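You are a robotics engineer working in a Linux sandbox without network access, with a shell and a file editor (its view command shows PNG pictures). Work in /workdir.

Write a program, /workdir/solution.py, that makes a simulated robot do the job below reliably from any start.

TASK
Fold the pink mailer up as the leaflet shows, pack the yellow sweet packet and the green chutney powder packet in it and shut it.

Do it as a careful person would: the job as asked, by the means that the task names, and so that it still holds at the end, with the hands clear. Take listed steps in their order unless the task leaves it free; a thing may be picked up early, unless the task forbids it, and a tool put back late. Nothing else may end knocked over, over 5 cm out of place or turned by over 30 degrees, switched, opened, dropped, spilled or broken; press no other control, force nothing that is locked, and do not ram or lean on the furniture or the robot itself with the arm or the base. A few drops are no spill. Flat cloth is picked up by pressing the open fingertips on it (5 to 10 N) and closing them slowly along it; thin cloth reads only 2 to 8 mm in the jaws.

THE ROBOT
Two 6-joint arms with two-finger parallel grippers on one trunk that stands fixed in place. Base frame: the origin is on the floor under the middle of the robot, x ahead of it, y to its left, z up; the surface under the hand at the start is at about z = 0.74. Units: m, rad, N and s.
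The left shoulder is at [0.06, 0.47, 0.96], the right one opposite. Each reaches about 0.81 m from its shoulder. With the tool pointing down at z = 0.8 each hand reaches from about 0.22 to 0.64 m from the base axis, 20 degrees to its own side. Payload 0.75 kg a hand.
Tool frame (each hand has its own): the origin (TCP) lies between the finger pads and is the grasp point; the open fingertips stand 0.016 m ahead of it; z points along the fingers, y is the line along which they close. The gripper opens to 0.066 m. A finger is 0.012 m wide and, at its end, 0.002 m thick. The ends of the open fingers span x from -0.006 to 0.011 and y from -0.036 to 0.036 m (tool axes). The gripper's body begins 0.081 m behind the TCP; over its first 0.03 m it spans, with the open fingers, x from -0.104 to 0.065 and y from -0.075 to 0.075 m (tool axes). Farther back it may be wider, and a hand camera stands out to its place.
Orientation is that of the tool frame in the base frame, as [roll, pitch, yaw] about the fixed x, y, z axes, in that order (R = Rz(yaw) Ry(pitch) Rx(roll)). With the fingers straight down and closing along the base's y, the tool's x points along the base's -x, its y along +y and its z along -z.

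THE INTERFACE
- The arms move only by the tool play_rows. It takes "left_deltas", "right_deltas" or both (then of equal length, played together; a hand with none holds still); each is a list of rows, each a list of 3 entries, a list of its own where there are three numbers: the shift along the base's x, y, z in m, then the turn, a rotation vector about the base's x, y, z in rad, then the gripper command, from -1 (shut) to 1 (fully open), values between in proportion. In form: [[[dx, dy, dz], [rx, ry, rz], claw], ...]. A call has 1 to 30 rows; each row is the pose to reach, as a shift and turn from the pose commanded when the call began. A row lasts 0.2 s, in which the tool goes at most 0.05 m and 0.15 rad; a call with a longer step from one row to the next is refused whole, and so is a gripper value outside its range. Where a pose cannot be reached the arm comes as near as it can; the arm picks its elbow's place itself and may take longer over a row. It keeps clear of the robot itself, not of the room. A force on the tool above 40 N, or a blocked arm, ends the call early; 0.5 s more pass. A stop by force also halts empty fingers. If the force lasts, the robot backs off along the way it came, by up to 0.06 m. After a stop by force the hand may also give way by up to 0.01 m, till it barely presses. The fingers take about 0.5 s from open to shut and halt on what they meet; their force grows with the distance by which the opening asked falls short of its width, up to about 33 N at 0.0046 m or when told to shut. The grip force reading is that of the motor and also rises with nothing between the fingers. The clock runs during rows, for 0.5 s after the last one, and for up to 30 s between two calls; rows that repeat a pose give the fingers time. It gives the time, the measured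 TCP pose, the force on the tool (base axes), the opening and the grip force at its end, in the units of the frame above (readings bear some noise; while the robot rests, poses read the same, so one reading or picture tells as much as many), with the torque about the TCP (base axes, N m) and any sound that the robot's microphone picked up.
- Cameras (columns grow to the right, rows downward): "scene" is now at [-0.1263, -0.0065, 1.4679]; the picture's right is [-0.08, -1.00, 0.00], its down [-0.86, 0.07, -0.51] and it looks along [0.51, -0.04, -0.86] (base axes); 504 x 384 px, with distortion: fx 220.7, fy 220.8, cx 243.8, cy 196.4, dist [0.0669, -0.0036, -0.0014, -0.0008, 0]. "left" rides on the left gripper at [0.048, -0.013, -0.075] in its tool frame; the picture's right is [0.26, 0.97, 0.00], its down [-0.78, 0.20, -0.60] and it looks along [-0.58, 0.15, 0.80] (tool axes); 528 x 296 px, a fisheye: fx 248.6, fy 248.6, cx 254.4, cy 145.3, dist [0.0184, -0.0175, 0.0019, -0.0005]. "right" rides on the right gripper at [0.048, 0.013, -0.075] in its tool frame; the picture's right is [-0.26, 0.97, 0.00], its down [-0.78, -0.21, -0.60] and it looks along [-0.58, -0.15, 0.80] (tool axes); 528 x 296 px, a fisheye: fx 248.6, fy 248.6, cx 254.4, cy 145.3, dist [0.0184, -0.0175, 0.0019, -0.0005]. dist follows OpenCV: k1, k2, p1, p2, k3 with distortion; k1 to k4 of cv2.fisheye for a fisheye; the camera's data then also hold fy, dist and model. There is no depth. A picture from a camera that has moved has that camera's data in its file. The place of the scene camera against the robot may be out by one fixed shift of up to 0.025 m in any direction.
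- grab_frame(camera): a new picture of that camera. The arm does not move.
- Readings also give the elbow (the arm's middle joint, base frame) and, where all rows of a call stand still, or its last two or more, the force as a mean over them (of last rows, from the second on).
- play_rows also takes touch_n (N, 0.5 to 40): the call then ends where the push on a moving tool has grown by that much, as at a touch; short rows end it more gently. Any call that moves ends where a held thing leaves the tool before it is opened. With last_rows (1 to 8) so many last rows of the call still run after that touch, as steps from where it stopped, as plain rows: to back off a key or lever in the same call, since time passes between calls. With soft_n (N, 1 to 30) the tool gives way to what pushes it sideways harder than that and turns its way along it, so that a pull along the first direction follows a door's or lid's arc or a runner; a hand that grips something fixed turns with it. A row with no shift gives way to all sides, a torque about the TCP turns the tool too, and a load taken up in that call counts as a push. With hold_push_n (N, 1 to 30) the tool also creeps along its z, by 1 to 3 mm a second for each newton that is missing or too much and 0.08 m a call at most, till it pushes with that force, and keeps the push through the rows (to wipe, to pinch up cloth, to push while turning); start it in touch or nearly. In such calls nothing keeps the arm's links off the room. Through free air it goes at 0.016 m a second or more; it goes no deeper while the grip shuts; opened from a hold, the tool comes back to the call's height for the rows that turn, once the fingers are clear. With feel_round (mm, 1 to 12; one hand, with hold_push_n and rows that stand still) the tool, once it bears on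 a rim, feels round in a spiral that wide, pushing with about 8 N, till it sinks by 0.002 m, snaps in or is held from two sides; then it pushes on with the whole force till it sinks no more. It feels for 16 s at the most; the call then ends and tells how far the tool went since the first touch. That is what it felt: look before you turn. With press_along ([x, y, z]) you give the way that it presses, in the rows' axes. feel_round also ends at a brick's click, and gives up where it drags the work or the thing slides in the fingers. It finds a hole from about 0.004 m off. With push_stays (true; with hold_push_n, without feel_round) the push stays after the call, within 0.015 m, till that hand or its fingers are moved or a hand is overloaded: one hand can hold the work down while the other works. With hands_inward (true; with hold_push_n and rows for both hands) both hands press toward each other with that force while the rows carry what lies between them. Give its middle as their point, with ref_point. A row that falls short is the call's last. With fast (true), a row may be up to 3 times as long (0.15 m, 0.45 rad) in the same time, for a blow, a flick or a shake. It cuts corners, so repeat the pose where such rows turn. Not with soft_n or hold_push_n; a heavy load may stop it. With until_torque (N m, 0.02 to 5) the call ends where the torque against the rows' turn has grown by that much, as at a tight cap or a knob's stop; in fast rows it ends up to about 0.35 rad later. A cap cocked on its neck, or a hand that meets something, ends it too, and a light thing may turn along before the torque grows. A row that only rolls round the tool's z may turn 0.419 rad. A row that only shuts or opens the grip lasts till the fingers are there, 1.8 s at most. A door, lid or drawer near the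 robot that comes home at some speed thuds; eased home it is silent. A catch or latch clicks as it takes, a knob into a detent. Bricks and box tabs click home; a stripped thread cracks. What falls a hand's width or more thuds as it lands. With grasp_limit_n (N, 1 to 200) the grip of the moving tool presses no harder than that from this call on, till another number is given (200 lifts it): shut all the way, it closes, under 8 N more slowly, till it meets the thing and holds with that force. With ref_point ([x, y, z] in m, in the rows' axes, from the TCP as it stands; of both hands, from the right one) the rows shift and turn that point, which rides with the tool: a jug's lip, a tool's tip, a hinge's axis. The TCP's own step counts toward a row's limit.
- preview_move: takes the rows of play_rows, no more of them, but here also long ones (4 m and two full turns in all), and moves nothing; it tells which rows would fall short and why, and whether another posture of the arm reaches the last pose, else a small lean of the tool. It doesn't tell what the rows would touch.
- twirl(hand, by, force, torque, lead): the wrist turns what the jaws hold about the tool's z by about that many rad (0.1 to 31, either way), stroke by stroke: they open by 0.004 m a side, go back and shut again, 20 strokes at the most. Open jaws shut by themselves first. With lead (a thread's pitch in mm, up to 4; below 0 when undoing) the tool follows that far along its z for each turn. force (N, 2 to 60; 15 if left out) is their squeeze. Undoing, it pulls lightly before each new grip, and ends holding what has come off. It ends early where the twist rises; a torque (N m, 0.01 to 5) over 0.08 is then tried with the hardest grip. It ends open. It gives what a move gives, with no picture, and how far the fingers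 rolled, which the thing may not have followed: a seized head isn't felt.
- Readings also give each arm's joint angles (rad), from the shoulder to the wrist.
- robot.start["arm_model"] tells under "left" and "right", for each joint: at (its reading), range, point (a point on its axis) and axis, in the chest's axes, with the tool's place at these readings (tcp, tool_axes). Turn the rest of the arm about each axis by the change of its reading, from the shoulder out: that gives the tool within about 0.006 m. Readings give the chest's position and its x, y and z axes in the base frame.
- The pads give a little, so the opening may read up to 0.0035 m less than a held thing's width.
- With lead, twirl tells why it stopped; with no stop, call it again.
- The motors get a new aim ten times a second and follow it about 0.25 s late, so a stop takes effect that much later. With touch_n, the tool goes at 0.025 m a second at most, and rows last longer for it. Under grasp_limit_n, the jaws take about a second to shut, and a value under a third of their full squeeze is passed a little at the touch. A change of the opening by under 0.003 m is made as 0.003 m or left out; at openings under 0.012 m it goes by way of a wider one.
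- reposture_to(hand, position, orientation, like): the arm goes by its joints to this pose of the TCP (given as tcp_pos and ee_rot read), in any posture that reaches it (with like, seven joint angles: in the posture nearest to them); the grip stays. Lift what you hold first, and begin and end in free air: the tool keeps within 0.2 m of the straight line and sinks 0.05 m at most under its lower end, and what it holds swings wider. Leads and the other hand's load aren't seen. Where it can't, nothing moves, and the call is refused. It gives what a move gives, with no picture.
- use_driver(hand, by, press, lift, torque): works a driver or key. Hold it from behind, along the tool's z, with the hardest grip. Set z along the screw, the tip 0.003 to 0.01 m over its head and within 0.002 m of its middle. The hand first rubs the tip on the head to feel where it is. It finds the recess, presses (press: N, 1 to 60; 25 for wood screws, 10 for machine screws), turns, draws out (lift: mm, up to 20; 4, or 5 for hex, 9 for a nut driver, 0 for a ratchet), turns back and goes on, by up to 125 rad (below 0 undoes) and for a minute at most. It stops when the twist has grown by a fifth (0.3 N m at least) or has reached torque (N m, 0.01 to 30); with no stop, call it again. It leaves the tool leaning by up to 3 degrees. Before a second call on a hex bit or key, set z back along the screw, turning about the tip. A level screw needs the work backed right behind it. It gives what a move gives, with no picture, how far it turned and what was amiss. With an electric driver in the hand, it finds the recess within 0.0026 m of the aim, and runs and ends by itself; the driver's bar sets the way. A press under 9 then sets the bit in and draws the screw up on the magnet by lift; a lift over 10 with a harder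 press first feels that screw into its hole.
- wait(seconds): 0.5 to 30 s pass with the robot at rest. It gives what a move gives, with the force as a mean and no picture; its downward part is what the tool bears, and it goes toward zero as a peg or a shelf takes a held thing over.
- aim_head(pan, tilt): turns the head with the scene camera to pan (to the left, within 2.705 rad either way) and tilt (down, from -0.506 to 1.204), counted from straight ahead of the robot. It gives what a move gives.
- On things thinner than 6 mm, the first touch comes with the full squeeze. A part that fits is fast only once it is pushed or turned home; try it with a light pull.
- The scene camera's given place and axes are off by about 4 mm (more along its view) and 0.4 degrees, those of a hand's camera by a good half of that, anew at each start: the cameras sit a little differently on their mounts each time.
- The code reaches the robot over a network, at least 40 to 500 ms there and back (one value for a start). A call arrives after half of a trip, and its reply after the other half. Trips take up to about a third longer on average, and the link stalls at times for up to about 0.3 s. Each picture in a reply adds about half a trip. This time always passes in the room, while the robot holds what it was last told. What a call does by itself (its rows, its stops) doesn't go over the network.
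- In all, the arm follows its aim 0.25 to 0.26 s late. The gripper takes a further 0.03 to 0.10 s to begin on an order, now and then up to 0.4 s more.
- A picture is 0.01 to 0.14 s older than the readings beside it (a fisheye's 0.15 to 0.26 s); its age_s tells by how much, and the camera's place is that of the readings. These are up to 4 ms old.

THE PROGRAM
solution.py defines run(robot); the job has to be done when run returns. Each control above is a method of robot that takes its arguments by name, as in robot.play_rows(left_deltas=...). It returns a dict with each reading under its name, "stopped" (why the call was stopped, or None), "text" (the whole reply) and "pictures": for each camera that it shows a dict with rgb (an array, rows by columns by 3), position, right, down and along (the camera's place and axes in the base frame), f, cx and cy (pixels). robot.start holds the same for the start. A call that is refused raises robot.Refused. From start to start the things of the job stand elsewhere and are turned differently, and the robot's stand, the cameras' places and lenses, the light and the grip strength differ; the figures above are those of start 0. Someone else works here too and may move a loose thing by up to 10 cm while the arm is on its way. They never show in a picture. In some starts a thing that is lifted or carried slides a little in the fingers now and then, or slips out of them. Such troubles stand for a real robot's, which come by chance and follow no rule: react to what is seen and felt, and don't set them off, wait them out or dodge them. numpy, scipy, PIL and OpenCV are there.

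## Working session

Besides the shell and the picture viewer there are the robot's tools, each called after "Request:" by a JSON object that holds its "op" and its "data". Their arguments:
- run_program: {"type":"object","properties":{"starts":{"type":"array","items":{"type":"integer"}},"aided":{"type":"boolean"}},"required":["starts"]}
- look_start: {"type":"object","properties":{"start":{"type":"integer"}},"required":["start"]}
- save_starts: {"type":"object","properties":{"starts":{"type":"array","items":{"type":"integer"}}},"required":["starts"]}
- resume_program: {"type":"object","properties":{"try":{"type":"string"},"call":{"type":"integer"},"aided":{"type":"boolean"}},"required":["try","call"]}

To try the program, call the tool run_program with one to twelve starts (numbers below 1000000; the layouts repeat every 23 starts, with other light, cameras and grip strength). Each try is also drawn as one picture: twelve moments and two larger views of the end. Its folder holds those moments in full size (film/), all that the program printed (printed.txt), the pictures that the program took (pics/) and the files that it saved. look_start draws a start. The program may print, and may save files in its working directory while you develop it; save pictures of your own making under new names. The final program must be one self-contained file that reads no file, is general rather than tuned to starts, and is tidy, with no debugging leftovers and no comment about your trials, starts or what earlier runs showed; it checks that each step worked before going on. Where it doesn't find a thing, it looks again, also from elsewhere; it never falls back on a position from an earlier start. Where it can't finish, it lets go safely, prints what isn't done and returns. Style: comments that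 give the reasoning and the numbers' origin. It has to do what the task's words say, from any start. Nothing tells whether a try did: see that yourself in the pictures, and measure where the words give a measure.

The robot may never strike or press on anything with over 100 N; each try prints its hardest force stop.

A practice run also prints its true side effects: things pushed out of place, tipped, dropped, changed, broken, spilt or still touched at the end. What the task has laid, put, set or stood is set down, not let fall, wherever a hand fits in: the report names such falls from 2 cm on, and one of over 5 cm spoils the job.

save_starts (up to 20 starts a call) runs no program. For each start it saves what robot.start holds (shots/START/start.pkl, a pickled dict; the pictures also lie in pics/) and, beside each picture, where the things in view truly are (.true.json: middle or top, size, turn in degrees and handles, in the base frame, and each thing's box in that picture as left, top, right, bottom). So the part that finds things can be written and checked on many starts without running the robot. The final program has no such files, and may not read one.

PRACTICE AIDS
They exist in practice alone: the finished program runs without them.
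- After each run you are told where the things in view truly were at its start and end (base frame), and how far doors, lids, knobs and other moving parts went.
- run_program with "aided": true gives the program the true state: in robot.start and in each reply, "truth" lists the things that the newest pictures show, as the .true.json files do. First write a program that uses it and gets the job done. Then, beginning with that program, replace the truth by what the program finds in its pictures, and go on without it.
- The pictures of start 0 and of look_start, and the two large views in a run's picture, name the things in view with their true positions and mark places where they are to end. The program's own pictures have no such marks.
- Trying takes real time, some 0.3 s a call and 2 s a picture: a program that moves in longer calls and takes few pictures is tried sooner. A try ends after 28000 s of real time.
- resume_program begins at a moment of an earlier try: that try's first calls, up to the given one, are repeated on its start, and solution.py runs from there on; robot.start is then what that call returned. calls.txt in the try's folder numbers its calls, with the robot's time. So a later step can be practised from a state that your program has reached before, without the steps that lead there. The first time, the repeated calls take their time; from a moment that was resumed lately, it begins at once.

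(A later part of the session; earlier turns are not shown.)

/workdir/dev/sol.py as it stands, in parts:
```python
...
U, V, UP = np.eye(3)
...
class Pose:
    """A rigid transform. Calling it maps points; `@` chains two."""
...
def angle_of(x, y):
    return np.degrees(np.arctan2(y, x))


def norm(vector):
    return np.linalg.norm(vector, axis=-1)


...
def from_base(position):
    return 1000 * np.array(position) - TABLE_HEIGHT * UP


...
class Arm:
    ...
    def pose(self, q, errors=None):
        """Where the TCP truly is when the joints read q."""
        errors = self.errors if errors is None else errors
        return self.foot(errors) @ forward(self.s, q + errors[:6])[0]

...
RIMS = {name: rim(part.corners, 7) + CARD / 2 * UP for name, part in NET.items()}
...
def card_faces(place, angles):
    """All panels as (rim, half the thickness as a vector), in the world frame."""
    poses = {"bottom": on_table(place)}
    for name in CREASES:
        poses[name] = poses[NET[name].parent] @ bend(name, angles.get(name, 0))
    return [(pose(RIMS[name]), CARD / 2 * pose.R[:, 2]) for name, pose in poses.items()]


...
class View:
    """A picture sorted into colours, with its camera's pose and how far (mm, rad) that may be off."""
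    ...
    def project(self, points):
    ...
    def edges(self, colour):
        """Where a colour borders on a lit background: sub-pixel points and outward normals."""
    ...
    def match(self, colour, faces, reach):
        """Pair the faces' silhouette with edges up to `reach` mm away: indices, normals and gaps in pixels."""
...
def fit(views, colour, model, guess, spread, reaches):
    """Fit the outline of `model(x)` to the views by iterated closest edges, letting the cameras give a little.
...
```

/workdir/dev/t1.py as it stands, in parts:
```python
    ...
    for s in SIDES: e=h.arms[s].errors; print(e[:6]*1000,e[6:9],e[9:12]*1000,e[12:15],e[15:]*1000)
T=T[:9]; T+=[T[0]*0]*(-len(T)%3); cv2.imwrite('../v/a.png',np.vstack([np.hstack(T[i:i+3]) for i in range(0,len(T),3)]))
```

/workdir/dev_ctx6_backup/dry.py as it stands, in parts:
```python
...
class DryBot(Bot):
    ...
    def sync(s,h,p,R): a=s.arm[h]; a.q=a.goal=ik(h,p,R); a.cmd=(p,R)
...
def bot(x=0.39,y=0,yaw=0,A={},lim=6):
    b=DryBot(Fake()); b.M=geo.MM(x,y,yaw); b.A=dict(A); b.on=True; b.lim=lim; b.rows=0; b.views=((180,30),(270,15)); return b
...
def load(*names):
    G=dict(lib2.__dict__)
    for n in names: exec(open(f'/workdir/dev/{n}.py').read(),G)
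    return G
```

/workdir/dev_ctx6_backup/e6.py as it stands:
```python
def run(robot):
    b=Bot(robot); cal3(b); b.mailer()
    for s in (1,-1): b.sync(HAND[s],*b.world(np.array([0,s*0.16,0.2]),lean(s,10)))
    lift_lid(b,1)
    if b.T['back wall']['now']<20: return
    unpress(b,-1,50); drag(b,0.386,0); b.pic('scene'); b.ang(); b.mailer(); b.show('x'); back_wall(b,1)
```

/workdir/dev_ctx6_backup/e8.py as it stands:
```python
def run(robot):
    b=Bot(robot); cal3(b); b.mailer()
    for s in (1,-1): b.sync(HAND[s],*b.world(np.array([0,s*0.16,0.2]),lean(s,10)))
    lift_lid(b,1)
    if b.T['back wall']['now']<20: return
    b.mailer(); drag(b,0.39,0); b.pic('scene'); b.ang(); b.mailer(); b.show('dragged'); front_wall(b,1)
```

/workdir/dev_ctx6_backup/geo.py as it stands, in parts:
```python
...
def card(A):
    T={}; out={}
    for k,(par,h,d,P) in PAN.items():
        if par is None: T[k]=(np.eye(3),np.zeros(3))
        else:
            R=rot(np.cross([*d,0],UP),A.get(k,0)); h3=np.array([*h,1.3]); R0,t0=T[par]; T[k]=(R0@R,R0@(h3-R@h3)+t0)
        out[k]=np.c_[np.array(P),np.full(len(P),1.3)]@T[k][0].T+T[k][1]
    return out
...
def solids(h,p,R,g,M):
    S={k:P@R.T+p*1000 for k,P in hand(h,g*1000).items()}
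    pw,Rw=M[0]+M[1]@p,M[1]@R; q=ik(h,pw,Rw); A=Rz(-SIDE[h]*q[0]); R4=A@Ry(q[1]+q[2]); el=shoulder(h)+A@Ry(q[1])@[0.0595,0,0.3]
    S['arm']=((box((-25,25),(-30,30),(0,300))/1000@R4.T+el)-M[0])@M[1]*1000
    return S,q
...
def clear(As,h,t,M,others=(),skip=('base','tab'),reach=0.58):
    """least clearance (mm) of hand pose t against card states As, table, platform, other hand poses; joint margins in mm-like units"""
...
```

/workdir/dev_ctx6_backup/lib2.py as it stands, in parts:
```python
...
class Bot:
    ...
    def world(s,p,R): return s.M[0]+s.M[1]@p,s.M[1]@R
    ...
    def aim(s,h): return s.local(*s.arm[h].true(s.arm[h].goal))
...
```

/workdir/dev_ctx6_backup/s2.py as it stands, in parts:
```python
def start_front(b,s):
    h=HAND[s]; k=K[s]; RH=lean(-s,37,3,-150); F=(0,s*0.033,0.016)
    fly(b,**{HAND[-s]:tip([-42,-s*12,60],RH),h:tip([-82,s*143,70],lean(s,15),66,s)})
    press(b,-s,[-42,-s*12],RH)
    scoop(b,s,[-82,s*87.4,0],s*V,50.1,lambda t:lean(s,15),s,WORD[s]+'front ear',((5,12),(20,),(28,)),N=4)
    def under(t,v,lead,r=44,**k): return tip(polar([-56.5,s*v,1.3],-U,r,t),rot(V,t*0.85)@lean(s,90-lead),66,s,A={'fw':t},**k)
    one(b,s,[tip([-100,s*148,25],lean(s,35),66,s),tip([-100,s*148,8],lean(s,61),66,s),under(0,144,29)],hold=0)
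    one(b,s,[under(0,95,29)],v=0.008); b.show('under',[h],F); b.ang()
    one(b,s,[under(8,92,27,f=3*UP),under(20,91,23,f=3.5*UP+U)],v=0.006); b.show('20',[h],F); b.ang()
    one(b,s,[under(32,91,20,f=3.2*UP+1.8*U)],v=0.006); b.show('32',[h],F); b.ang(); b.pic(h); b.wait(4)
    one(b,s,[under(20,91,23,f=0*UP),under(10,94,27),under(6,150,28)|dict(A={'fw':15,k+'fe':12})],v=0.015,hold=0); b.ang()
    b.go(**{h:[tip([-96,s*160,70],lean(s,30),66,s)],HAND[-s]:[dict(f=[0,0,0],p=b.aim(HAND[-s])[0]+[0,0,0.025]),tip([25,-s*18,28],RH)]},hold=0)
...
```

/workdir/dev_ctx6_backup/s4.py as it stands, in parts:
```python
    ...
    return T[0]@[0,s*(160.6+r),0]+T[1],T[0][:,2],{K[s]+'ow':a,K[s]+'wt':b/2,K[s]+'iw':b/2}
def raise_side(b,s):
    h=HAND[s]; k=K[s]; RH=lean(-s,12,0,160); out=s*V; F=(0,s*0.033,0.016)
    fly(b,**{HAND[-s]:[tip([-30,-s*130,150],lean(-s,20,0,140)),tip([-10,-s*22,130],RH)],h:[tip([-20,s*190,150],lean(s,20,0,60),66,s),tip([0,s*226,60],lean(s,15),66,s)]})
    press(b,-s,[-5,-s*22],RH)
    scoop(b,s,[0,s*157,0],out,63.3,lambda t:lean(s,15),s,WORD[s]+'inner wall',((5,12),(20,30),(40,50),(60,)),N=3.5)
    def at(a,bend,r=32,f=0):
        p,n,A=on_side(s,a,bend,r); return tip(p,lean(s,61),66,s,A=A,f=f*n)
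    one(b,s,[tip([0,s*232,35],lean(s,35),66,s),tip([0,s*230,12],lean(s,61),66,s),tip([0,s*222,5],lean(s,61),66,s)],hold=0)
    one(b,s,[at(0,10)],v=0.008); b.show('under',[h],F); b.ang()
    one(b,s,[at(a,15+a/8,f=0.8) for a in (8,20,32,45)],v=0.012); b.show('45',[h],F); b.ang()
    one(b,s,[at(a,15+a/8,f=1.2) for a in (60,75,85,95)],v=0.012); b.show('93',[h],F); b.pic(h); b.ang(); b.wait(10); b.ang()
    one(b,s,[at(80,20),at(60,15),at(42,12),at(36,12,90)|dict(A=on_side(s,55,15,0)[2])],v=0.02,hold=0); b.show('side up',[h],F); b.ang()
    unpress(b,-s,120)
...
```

View /workdir/v/a.png

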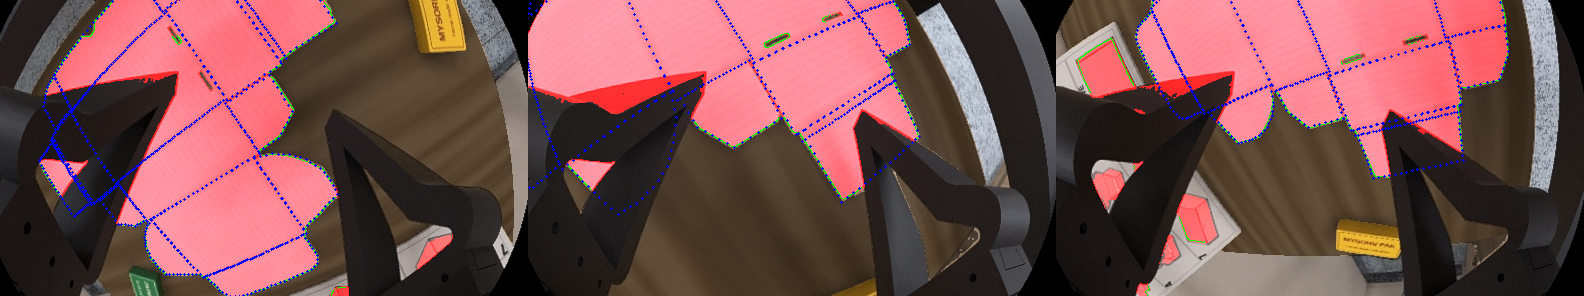

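```bash
cd /workdir/dev; cat > t2.py <<'E'
import pickle,time
from sol import *
O=pickle.load(open('fits.pkl','rb')); D={}
for o in O:
    place=np.r_[o['M'][0][:2]*1000,angle_of(*o['M'][1][:2,0])]; F=card_faces(place,{})
    v=View(o['l']['pic'],Pose(o['C'],from_base(o['c'])),(20,0.06)); fit([v],'pink',lambda _:F,np.zeros(0),[],(5,3,3,2))
    i,n,g,t=v.match('pink',F,3); P=np.vstack([p for p,_ in F])[i]+1.3*UP
    sl=np.column_stack([((v.project(P+d)-v.project(P))*n).sum(1) for d in (U,V)]); near=((v.pose.p-P)[:,:2]*sl).sum(1)>0
    for k,x,nn in zip(i,g/norm(sl),near): D.setdefault(k,[]).append((x,nn))
A=np.array([x for v in D.values() for x in v]); print('near',np.median(A[A[:,1]>0,0]),(A[:,1]>0).sum(),'far',np.median(A[A[:,1]==0,0]))
k=0
for name,P in RIMS.items():
    if not name.startswith('right'): print(name,' '.join(f'({p[0]:.0f},{p[1]:.0f}){np.median(np.array(D[k+j])[:,0]):+.1f}' for j,p in enumerate(P) if len(D.get(k+j,[]))>8 and j%2==0))
    k+=len(P)
E
python3 t2.py
cat > p8.py <<'E'
from dry import *
import dry
G=load('st','s1','s2','s3','s4','s5','s6'); b=bot(0.385); LOW=[]
def hook(b,ts,gs,quiet=False):
    for h in gs:
        S,_=geo.solids(h,*b.aim(h),gs[h],b.M)
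        for P in S.values():
            if P[:,2].min()<30: E=geo.edges(P); LOW.append(E[E[:,2]<30][:,:2])
lib2.DRY=G['DRY']=hook; b.on=False
for s in (1,-1): b.sync(G['HAND'][s],*b.world(np.array([-0.03,s*0.2,0.145]),G['lean'](s,15,-15,30)))
T=[]
for n in ('lift_lid','start_front','front_wall','back_wall','ears','raise_side'):
    LOW.clear(); G[n](b,1); im=np.full((300,300,3),255,np.uint8); px=lambda P:np.c_[(420-P[:,1])/2,(340-P[:,0])/2].astype(np.int32)
    for P in geo.card({}).values(): cv2.polylines(im,[px(P)],True,(200,100,255))
    for k in range(-200,401,100):
        cv2.polylines(im,[px(np.array([[k,-200],[k,420]])),px(np.array([[-300,k],[400,k]]))],False,(200,200,200))
    for p in px(np.vstack(LOW)): cv2.circle(im,tuple(p.tolist()),1,(0,0,0),-1)
    cv2.putText(im,n,(3,14),0,0.5,(255,0,0),1); T.append(im)
cv2.imwrite('../v/a.png',np.hstack(T))
E
python3 p8.py
```

```text
near -0.37998191448154733 1941 far -0.0771790381536314
bottom 
front wall (-118,-87)-1.2 (-118,80)+0.3 (-118,66)+0.4 (-118,52)+0.3 (-118,38)+0.2 (-118,24)+0.3 (-118,10)-0.0 (-118,-17)+0.2 (-118,-31)+0.3 (-118,-45)+0.3 (-118,-59)+0.2 (-118,-73)+0.3
back wall (120,-87)-1.3
lid (229,-80)-1.6 (222,80)+0.5
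flap (242,-75)+0.1 (254,-75)+0.2 (267,-74)-0.6 (279,-69)-1.1 (286,-57)-1.2 (286,-44)-0.1 (286,-30)-0.2 (286,-17)-0.3 (286,-3)-0.1 (286,10)-0.1 (286,23)-0.0 (286,37)-0.0 (286,50)+0.1 (282,63)+0.1 (273,72)+0.1 (261,75)+0.2 (248,75)+0.0 (235,75)-0.1
left front ear (-117,94)-0.8 (-117,106)-1.2 (-114,117)-0.6 (-108,127)-0.3 (-102,138)-0.6 (-88,138)+0.5 (-75,138)+0.5 (-61,138)-1.8
left back ear (117,94)-0.6 (117,106)-1.1 (114,117)-0.3 (108,127)-0.0 (102,138)+0.1 (88,138)+1.2 (75,138)+1.1 (61,138)-1.2
left outer wall (58,148)+0.1 (-58,154)-1.8 (-58,141)+0.2
left wall top (56,161)-4.2
left inner wall (53,174)+0.2 (53,187)-0.4 (53,200)-1.1 (53,214)-1.7 (46,220)-0.1 (33,220)+1.6 (20,220)+1.3 (7,220)-0.1 (-7,220)-0.3 (-20,220)+0.4 (-33,220)+1.4 (-46,220)-0.5 (-53,214)-1.4 (-53,200)-0.8 (-53,187)-0.3 (-53,174)+0.3
left wing (125,92)+0.1 (130,103)-0.7 (137,112)-1.9 (146,120)-1.9 (156,126)-1.0 (167,131)+0.7 (179,133)+0.0 (191,133)-0.5 (203,132)-1.1 (207,121)+0.4 (211,109)+0.3 (216,97)+0.3 (220,85)+0.1
left lid wing 
left front ear 
left inner wall 
```

View /workdir/v/a.png

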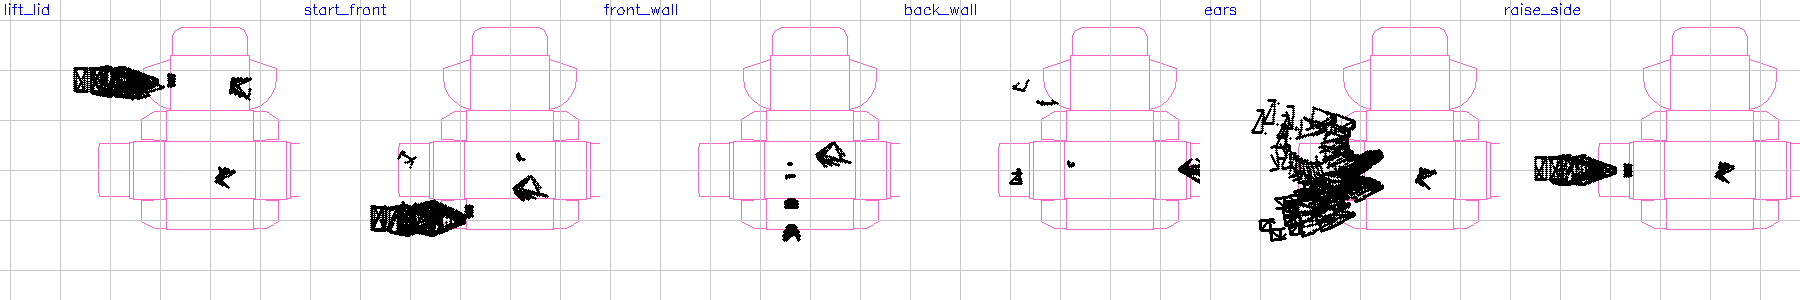

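```bash
cd /workdir && ls . src dev && cat mk2 && cat src/a_geo.py src/b_arm.py
```

```text
.:
__pycache__
dev
dev_ctx6_backup
mk
mk2
pics
runs
shots
solution.py
src
start0
v

dev:
__pycache__
an1.py
an2.py
an3.py
an4.py
an5.py
an6.py
an7.py
an8.py
an9.py
c1.py
dims.py
dry.py
e1.py
e10.py
e2.py
e3.py
e4.py
e5.py
e6.py
e7.py
e8.py
e9.py
fits.pkl
geo.py
lay.py
lib.py
lib2.py
mosaic.png
p1.py
p2.py
p3.py
p4.py
p5.py
p6.py
p7.py
p8.py
poses.npy
pts.pkl
r.py
s1.py
s2.py
s3.py
s4.py
s5.py
s6.py
sheet.py
sol.py
st.py
t1.py
t2.py
vis0.py

src:
a_geo.py
b_arm.py
c_net.py
d_see.py
e_eyes.py
#!/bin/bash
cd /workdir; f=""; for a in "$@"; do f="$f src/$a.py"; done; cat src/[a-m]_*.py $f > solution.py; python3 -m py_compile solution.py
cat src/[a-m]_*.py > dev/sol.py
"""Fold a flat roll-end mailer with two hands, pack two packets in it and shut it.

Lengths are in mm, forces in N, joint angles in rad and all other angles in degrees.
The world frame is the robot's base frame, raised to the table top. The mailer's frame has its
origin under the middle of the bottom panel: u toward the lid, v to the left, w up.
A side `s` is +1 for left and -1 for right, for the hands and for the card alike.
"""
import re
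from collections import namedtuple

import cv2
import numpy as np
from scipy.ndimage import map_coordinates
from scipy.optimize import least_squares
from scipy.spatial import cKDTree
from scipy.spatial.transform import Rotation

SIDES = (1, -1)
HAND = {1: "left", -1: "right"}
U, V, UP = np.eye(3)
ZERO = np.zeros(3)
TABLE_HEIGHT = 740


class Setback(Exception):
    """A step went wrong, but may be tried again."""


class GiveUp(Exception):
    """The job cannot be finished."""


# ------------------------------------------------------------------------------------ geometry

class Pose:
    """A rigid transform. Calling it maps points; `@` chains two."""

    def __init__(self, R=np.eye(3), p=ZERO):
        self.R, self.p = R, np.asarray(p, float)

    def __call__(self, points):
        return np.asarray(points, float) @ self.R.T + self.p

    def __matmul__(self, other):
        return Pose(self.R @ other.R, self(other.p))

    def inverse(self):
        return Pose(self.R.T, -self.p @ self.R)


def cos(degrees):
    return np.cos(np.radians(degrees))


def sin(degrees):
    return np.sin(np.radians(degrees))


def angle_of(x, y):
    return np.degrees(np.arctan2(y, x))


def norm(vector):
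    return np.linalg.norm(vector, axis=-1)


def from_rotvec(vector):
    return cv2.Rodrigues(np.array(vector, float))[0]


def to_rotvec(R):
    return Rotation.from_matrix(R).as_rotvec()


def turn(axis, degrees):
    return from_rotvec(np.radians(degrees) * axis)


def nudge(six):
    """The pose for three shifts and a rotation vector."""
    return Pose(from_rotvec(six[3:]), six[:3])


def on_table(place):
    """The frame of a thing that lies on the table at (x, y, yaw)."""
    return Pose(turn(UP, place[2]), [place[0], place[1], 0])


def from_base(position):
    return 1000 * np.array(position) - TABLE_HEIGHT * UP


def rectangle(u0, u1, v0, v1):
    return [(u0, v0), (u1, v0), (u1, v1), (u0, v1)]


def rim(corners, step):
    """Points at most `step` apart round a polygon, in the plane w = 0."""
    corners = np.column_stack([corners, np.zeros(len(corners))])
    sides = zip(corners, np.roll(corners, -1, axis=0))
    return np.vstack([np.linspace(a, b, int(norm(b - a) / step) + 1, endpoint=False) for a, b in sides])


# ------------------------------------------------------------------------------------ the arms

# Links, from the robot's arm model: upper arm (along, across), forearm, wrist to TCP.
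UPPER, UPPER_OFFSET, FOREARM, WRIST = 300, 59.5, 300, 199.7
FINGERTIP = 16  # ahead of the TCP
OPEN = 66

# The joints are soft and sticky. These figures were fitted to ordered and read joint angles;
# with them a free hand comes to rest within about 1 mm of its aim.
STIFFNESS = 1000 * np.array([43, 265, 227, 78, 37, 10.4])  # N mm per rad
STICTION = np.array([4.9, 1.9, 6.5, 2, 1.8, 4.1]) / 1e3  # rad that a joint stays behind
SHOULDER_STICTION = 22.5e-6  # more of it, per mm of lever of the hand's weight
SAG = np.array([0, 53.6, 34, 95, 41, 0]) / 1e6  # rad per mm of lever of the hand's weight
SHOULDER_SAG = 0.0054  # rad, under the arm's own weight

Goal = namedtuple("Goal", "pose gap force rows")


def shoulder(s):
    return from_base([0.06, 0.47 * s, 0.96])


def forward(s, q):
    """The TCP's pose for six joint angles, with each joint's axis and a point on it."""
    waist = from_rotvec(-s * q[0] * UP)
    elbow = shoulder(s) + waist @ from_rotvec(q[1] * V) @ [UPPER_OFFSET, 0, UPPER]
    forearm = waist @ from_rotvec((q[1] + q[2]) * V) @ from_rotvec(-s * q[3] * UP)
    wrist = elbow + FOREARM * forearm[:, 2]
    R = forearm @ from_rotvec(q[4] * V) @ from_rotvec(-s * q[5] * UP)
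    axes = [-s * UP, waist[:, 1], waist[:, 1], -s * forearm[:, 2], forearm[:, 1], -s * R[:, 2]]
    pivots = [shoulder(s), shoulder(s), elbow, wrist, wrist, wrist]
    return Pose(R, wrist + WRIST * R[:, 2]), np.array(axes), np.array(pivots)


def inverse(s, pose):
    """The joint angles for a pose of the TCP, elbow up and wrist bent the usual way."""
    wrist = pose([0, 0, -WRIST]) - shoulder(s)
    upper, kink = np.hypot(UPPER, UPPER_OFFSET), np.arctan2(UPPER_OFFSET, UPPER)
    bend = np.arccos(np.clip((wrist @ wrist - upper**2 - FOREARM**2) / (2 * upper * FOREARM), -1, 1))
    heading = np.arctan2(wrist[1], wrist[0])
    pitch = (np.arctan2(norm(wrist[:2]), wrist[2])
             - np.arctan2(FOREARM * np.sin(bend), upper + FOREARM * np.cos(bend)))
    R = (from_rotvec(heading * UP) @ from_rotvec((pitch + bend) * V)).T @ pose.R
    return np.array([-s * heading, pitch - kink, bend + kink, -s * np.arctan2(R[1, 2], R[0, 2]),
                     np.arccos(np.clip(R[2, 2], -1, 1)), -s * np.arctan2(R[2, 1], -R[2, 0])])


def lean(s, tilt, back=0, roll=0):
    """A tool that points down, its wrist leaning to its own side by `tilt` and toward the lid by `back`.

    `roll` turns the gripper's bulky side: 0 toward the lid, 90 to the other hand, 180 to the robot.
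    """
    return turn(V, back) @ turn(U, -s * tilt) @ turn(UP, -s * roll) @ np.diag([-1.0, 1, -1])


def swung(s, swing, tilt, roll):
    """A tool tilted to its own side and then swung round the upright, wrist toward the lid."""
    return turn(UP, -s * swing) @ lean(s, tilt, 0, roll)


def tip(point, R, gap=0, finger=0, force=ZERO, rows=1):
    """A goal that puts a fingertip (+1 or -1 along the tool's y, 0 for midway) at a point.

    `force` is what the tip is expected to exert there; `rows` the least number of rows to get there.
    """
    return Goal(Pose(R, point - R @ [0, finger * gap / 2, FINGERTIP]), gap, np.asarray(force, float), rows)


class Arm:
    """One arm: its calibration and the state of its soft joints."""

    # Spread of the unknowns: six joint zeros, then shift and turn of the arm's foot and of its camera.
    SPREAD = np.r_[[0.06] * 6, 12, 12, 4, 0.015, 0.015, 1e-4, [2.5] * 3, [0.004] * 3]

    def __init__(self, s):
        self.s = s
        self.errors = np.zeros(len(self.SPREAD))
        self.read = self.aim = self.ordered = None  # joints as read, joints as wanted, last pose sent
        self.gap = self.width = OPEN  # the opening as ordered and as read
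        self.force = ZERO
        self.heading = np.zeros(6)  # which way each joint moved last
        self.trim = np.zeros(6)

    def foot(self, errors):
        return Pose(p=shoulder(self.s)) @ nudge(errors[6:12]) @ Pose(p=-shoulder(self.s))

    def pose(self, q, errors=None):
        """Where the TCP truly is when the joints read q."""
        errors = self.errors if errors is None else errors
        return self.foot(errors) @ forward(self.s, q + errors[:6])[0]

    def camera(self, q, reported, errors):
        """Where the hand's camera truly is when it is reported at a pose."""
        return self.pose(q, errors) @ nudge(errors[12:]) @ forward(self.s, q)[0].inverse() @ reported

    def joints(self, pose):
        return inverse(self.s, self.foot(self.errors).inverse() @ pose) - self.errors[:6]

    def room(self, pose):
        """How far (rad) a pose is from the nearest joint limit, the stretched elbow or the straight wrist."""
        q = self.joints(pose)
        return min(1.2 - q[1], q[2] - 0.6, 2.95 - abs(q[3]), q[4] - 0.25, 2.15 - q[4], 3.0 - abs(q[5]))

    def order(self):
        """The pose to send so that the arm rests at its aim while it exerts its force."""
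        tool, axes, pivots = forward(self.s, self.aim)
        weight_lever = np.cross(axes, tool([0, 0, -80]) - pivots)[:, 2]
        torque = np.cross(axes, tool([0, 0, FINGERTIP]) - pivots) @ self.force
        q = self.aim + SAG * weight_lever + STICTION * self.heading + torque / STIFFNESS + self.trim
        q[1] += SHOULDER_SAG + SHOULDER_STICTION * abs(weight_lever[1]) * self.heading[1]
        return forward(self.s, q)[0]


class Hands:
    """Moves both hands through goals that are given in `frame`."""

    def __init__(self, robot):
        self.robot = robot
        self.arms = {s: Arm(s) for s in SIDES}
        self.frame = Pose()
        self.clicks = 0
        self.note(robot.start)

    def note(self, reply):
        """Take over the readings of a reply."""
        self.clicks += sum(line.count("click") for line in reply["text"].splitlines() if line.startswith("heard"))
        for s, arm in self.arms.items():
            # Joint angles come rounded to 1 mrad, the TCP to 0.1 mm: the latter sharpens the former.
            q = np.delete(reply[HAND[s] + "_joint angles"], 2)
            tool, axes, pivots = forward(s, q)
            system = np.vstack([np.cross(axes, tool.p - pivots).T / 0.1, np.eye(6) / 0.0005])
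            miss = np.r_[(from_base(reply[HAND[s] + "_tcp_pos"]) - tool.p) / 0.1, np.zeros(6)]
            arm.read = q + np.linalg.lstsq(system, miss, rcond=None)[0]
            arm.width = 1000 * reply[HAND[s] + "_grip_width"]
        return reply

    def anchor(self, s, pose):
        """Order an absolute pose: rows are relative, and a stop loses their origin."""
        self.arms[s].ordered = pose
        self.note(self.robot.reposture_to(
            hand=HAND[s], position=((pose.p + TABLE_HEIGHT * UP) / 1000).tolist(),
            orientation=Rotation.from_matrix(pose.R).as_euler("xyz").tolist()))

    def relax(self, s):
        """Let a hand rest where it is."""
        arm = self.arms[s]
        arm.aim, arm.force, arm.heading, arm.trim = arm.read, ZERO, np.zeros(6), np.zeros(6)
        self.anchor(s, arm.order())

    def fingertip(self, s, finger=0):
        arm = self.arms[s]
        return (self.frame.inverse() @ arm.pose(arm.read))([0, finger * arm.width / 2, FINGERTIP])

    def here(self, s, shift=ZERO, force=ZERO, gap=None):
        """A goal at, or shifted from, the hand's present aim."""
        arm = self.arms[s]
        pose = Pose(p=shift) @ self.frame.inverse() @ arm.pose(arm.aim)
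        return Goal(pose, arm.gap if gap is None else gap, force, 1)

    def move(self, paths, step=25, rest=1, by_joints=False, **options):
        """Play lists of goals, one list a hand, in step with each other; `step` is the way per row."""
        rows = {s: [] for s in paths}
        for k in range(max(map(len, paths.values()))):
            goals = {s: path[min(k, len(path) - 1)] for s, path in paths.items()}
            ways = {s: self.way(self.arms[s], self.frame @ goal.pose, by_joints) for s, goal in goals.items()}
            count = max(self.rows_needed(self.arms[s], ways[s], goals[s], step) for s in goals)
            for s, goal in goals.items():
                arm = self.arms[s]
                for done in range(count):
                    q, share = ways[s]((done + 1) / count), 1 / (count - done)
                    arm.heading = np.clip(arm.heading + np.clip((q - arm.aim) / 0.001, -1, 1), -1, 1)
                    if arm.force.any() and not goal.force.any():
                        arm.trim = arm.trim * (1 - share)  # a trim found under load ends with the load
                    arm.aim = q
                    arm.force = arm.force + share * (self.frame.R @ goal.force - arm.force)
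                    arm.gap += share * (goal.gap - arm.gap)
                    rows[s].append((arm.order(), arm.gap))
        self.play({s: own + own[-1:] * rest for s, own in rows.items()}, **options)

    def fly(self, paths):
        """Move fast through free air, by joints, so that the wrist never has to flip."""
        self.move(paths, step=40, rest=0, by_joints=True)

    @staticmethod
    def way(arm, end, by_joints):
        """Joint angles as a function of the share of the way that is done."""
        q, start = arm.aim, arm.pose(arm.aim)
        if by_joints:
            return lambda share: q + share * (arm.joints(end) - q)
        swing = to_rotvec(end.R @ start.R.T)
        return lambda share: arm.joints(
            Pose(from_rotvec(share * swing) @ start.R, start.p + share * (end.p - start.p)))

    def rows_needed(self, arm, way, goal, step):
        """Enough rows to keep under the robot's 0.15 rad a row, and to change the force by 4 N at most."""
        joints = [way(share) for share in np.linspace(0, 1, 5)]
        poses = [arm.pose(q) for q in joints]
        needs = [goal.rows, norm(self.frame.R @ goal.force - arm.force) / 4,
                 4 * abs(np.diff(joints, axis=0)).max() / 0.15]
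        for a, b in zip(poses, poses[1:]):
            needs += [4 * norm(b.p - a.p) / step, 4 * norm(to_rotvec(b.R @ a.R.T)) / (0.125 if step > 25 else 0.1)]
        return int(np.ceil(max(needs) - 1e-3))

    def play(self, rows, **options):
        """Send rows of (pose, gap), 30 a call."""
        done, total = 0, len(next(iter(rows.values())))
        while done < total:
            deltas = {}
            for s, own in rows.items():
                origin, batch = self.arms[s].ordered, own[done:done + 30]
                deltas[HAND[s] + "_deltas"] = [
                    [((pose.p - origin.p) / 1000).tolist(), to_rotvec(pose.R @ origin.R.T).tolist(),
                     float(np.clip(2 * gap / OPEN - 1, -1, 1))] for pose, gap in batch]
                self.arms[s].ordered = batch[-1][0]
            reply = self.note(self.robot.play_rows(**deltas, **options))
            stop = re.search(r"stopped in row (\d+)", reply["text"])
            if stop and "left the tool" in reply["text"]:
                # The robot also says this when card slides between the fingers, so the move goes on.
                # Whoever carries a packet reads the opening afterwards.
                done = min(total, done + int(stop.group(1)))
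                for s, own in rows.items():
                    self.anchor(s, own[done - 1][0])
            elif reply["stopped"] or "out of reach" in reply["text"]:
                raise Setback(reply["stopped"] or "a pose is out of reach")
            else:
                done += 30

    def settle(self, *sides):
        """Trim the orders till the hands are within 1 mm of their aims."""
        for _ in range(4):
            rows = {}
            for s in sides:
                arm = self.arms[s]
                if norm(arm.pose(arm.read).p - arm.pose(arm.aim).p) > 1:
                    miss = np.where(abs(arm.aim - arm.read) > 0.001, arm.aim - arm.read, 0)
                    # A joint that has to turn back is also helped by the change of its heading.
                    arm.trim = np.clip(arm.trim + np.where(miss * arm.heading > 0, miss, miss / 2), -0.02, 0.02)
                    arm.heading = np.where(miss != 0, np.sign(miss), arm.heading / 2)
                    rows[s] = [(arm.order(), arm.gap)] * 2
            if not rows:
                return
            self.play(rows)

    def wait(self, seconds):
        self.note(self.robot.wait(seconds=seconds))
```

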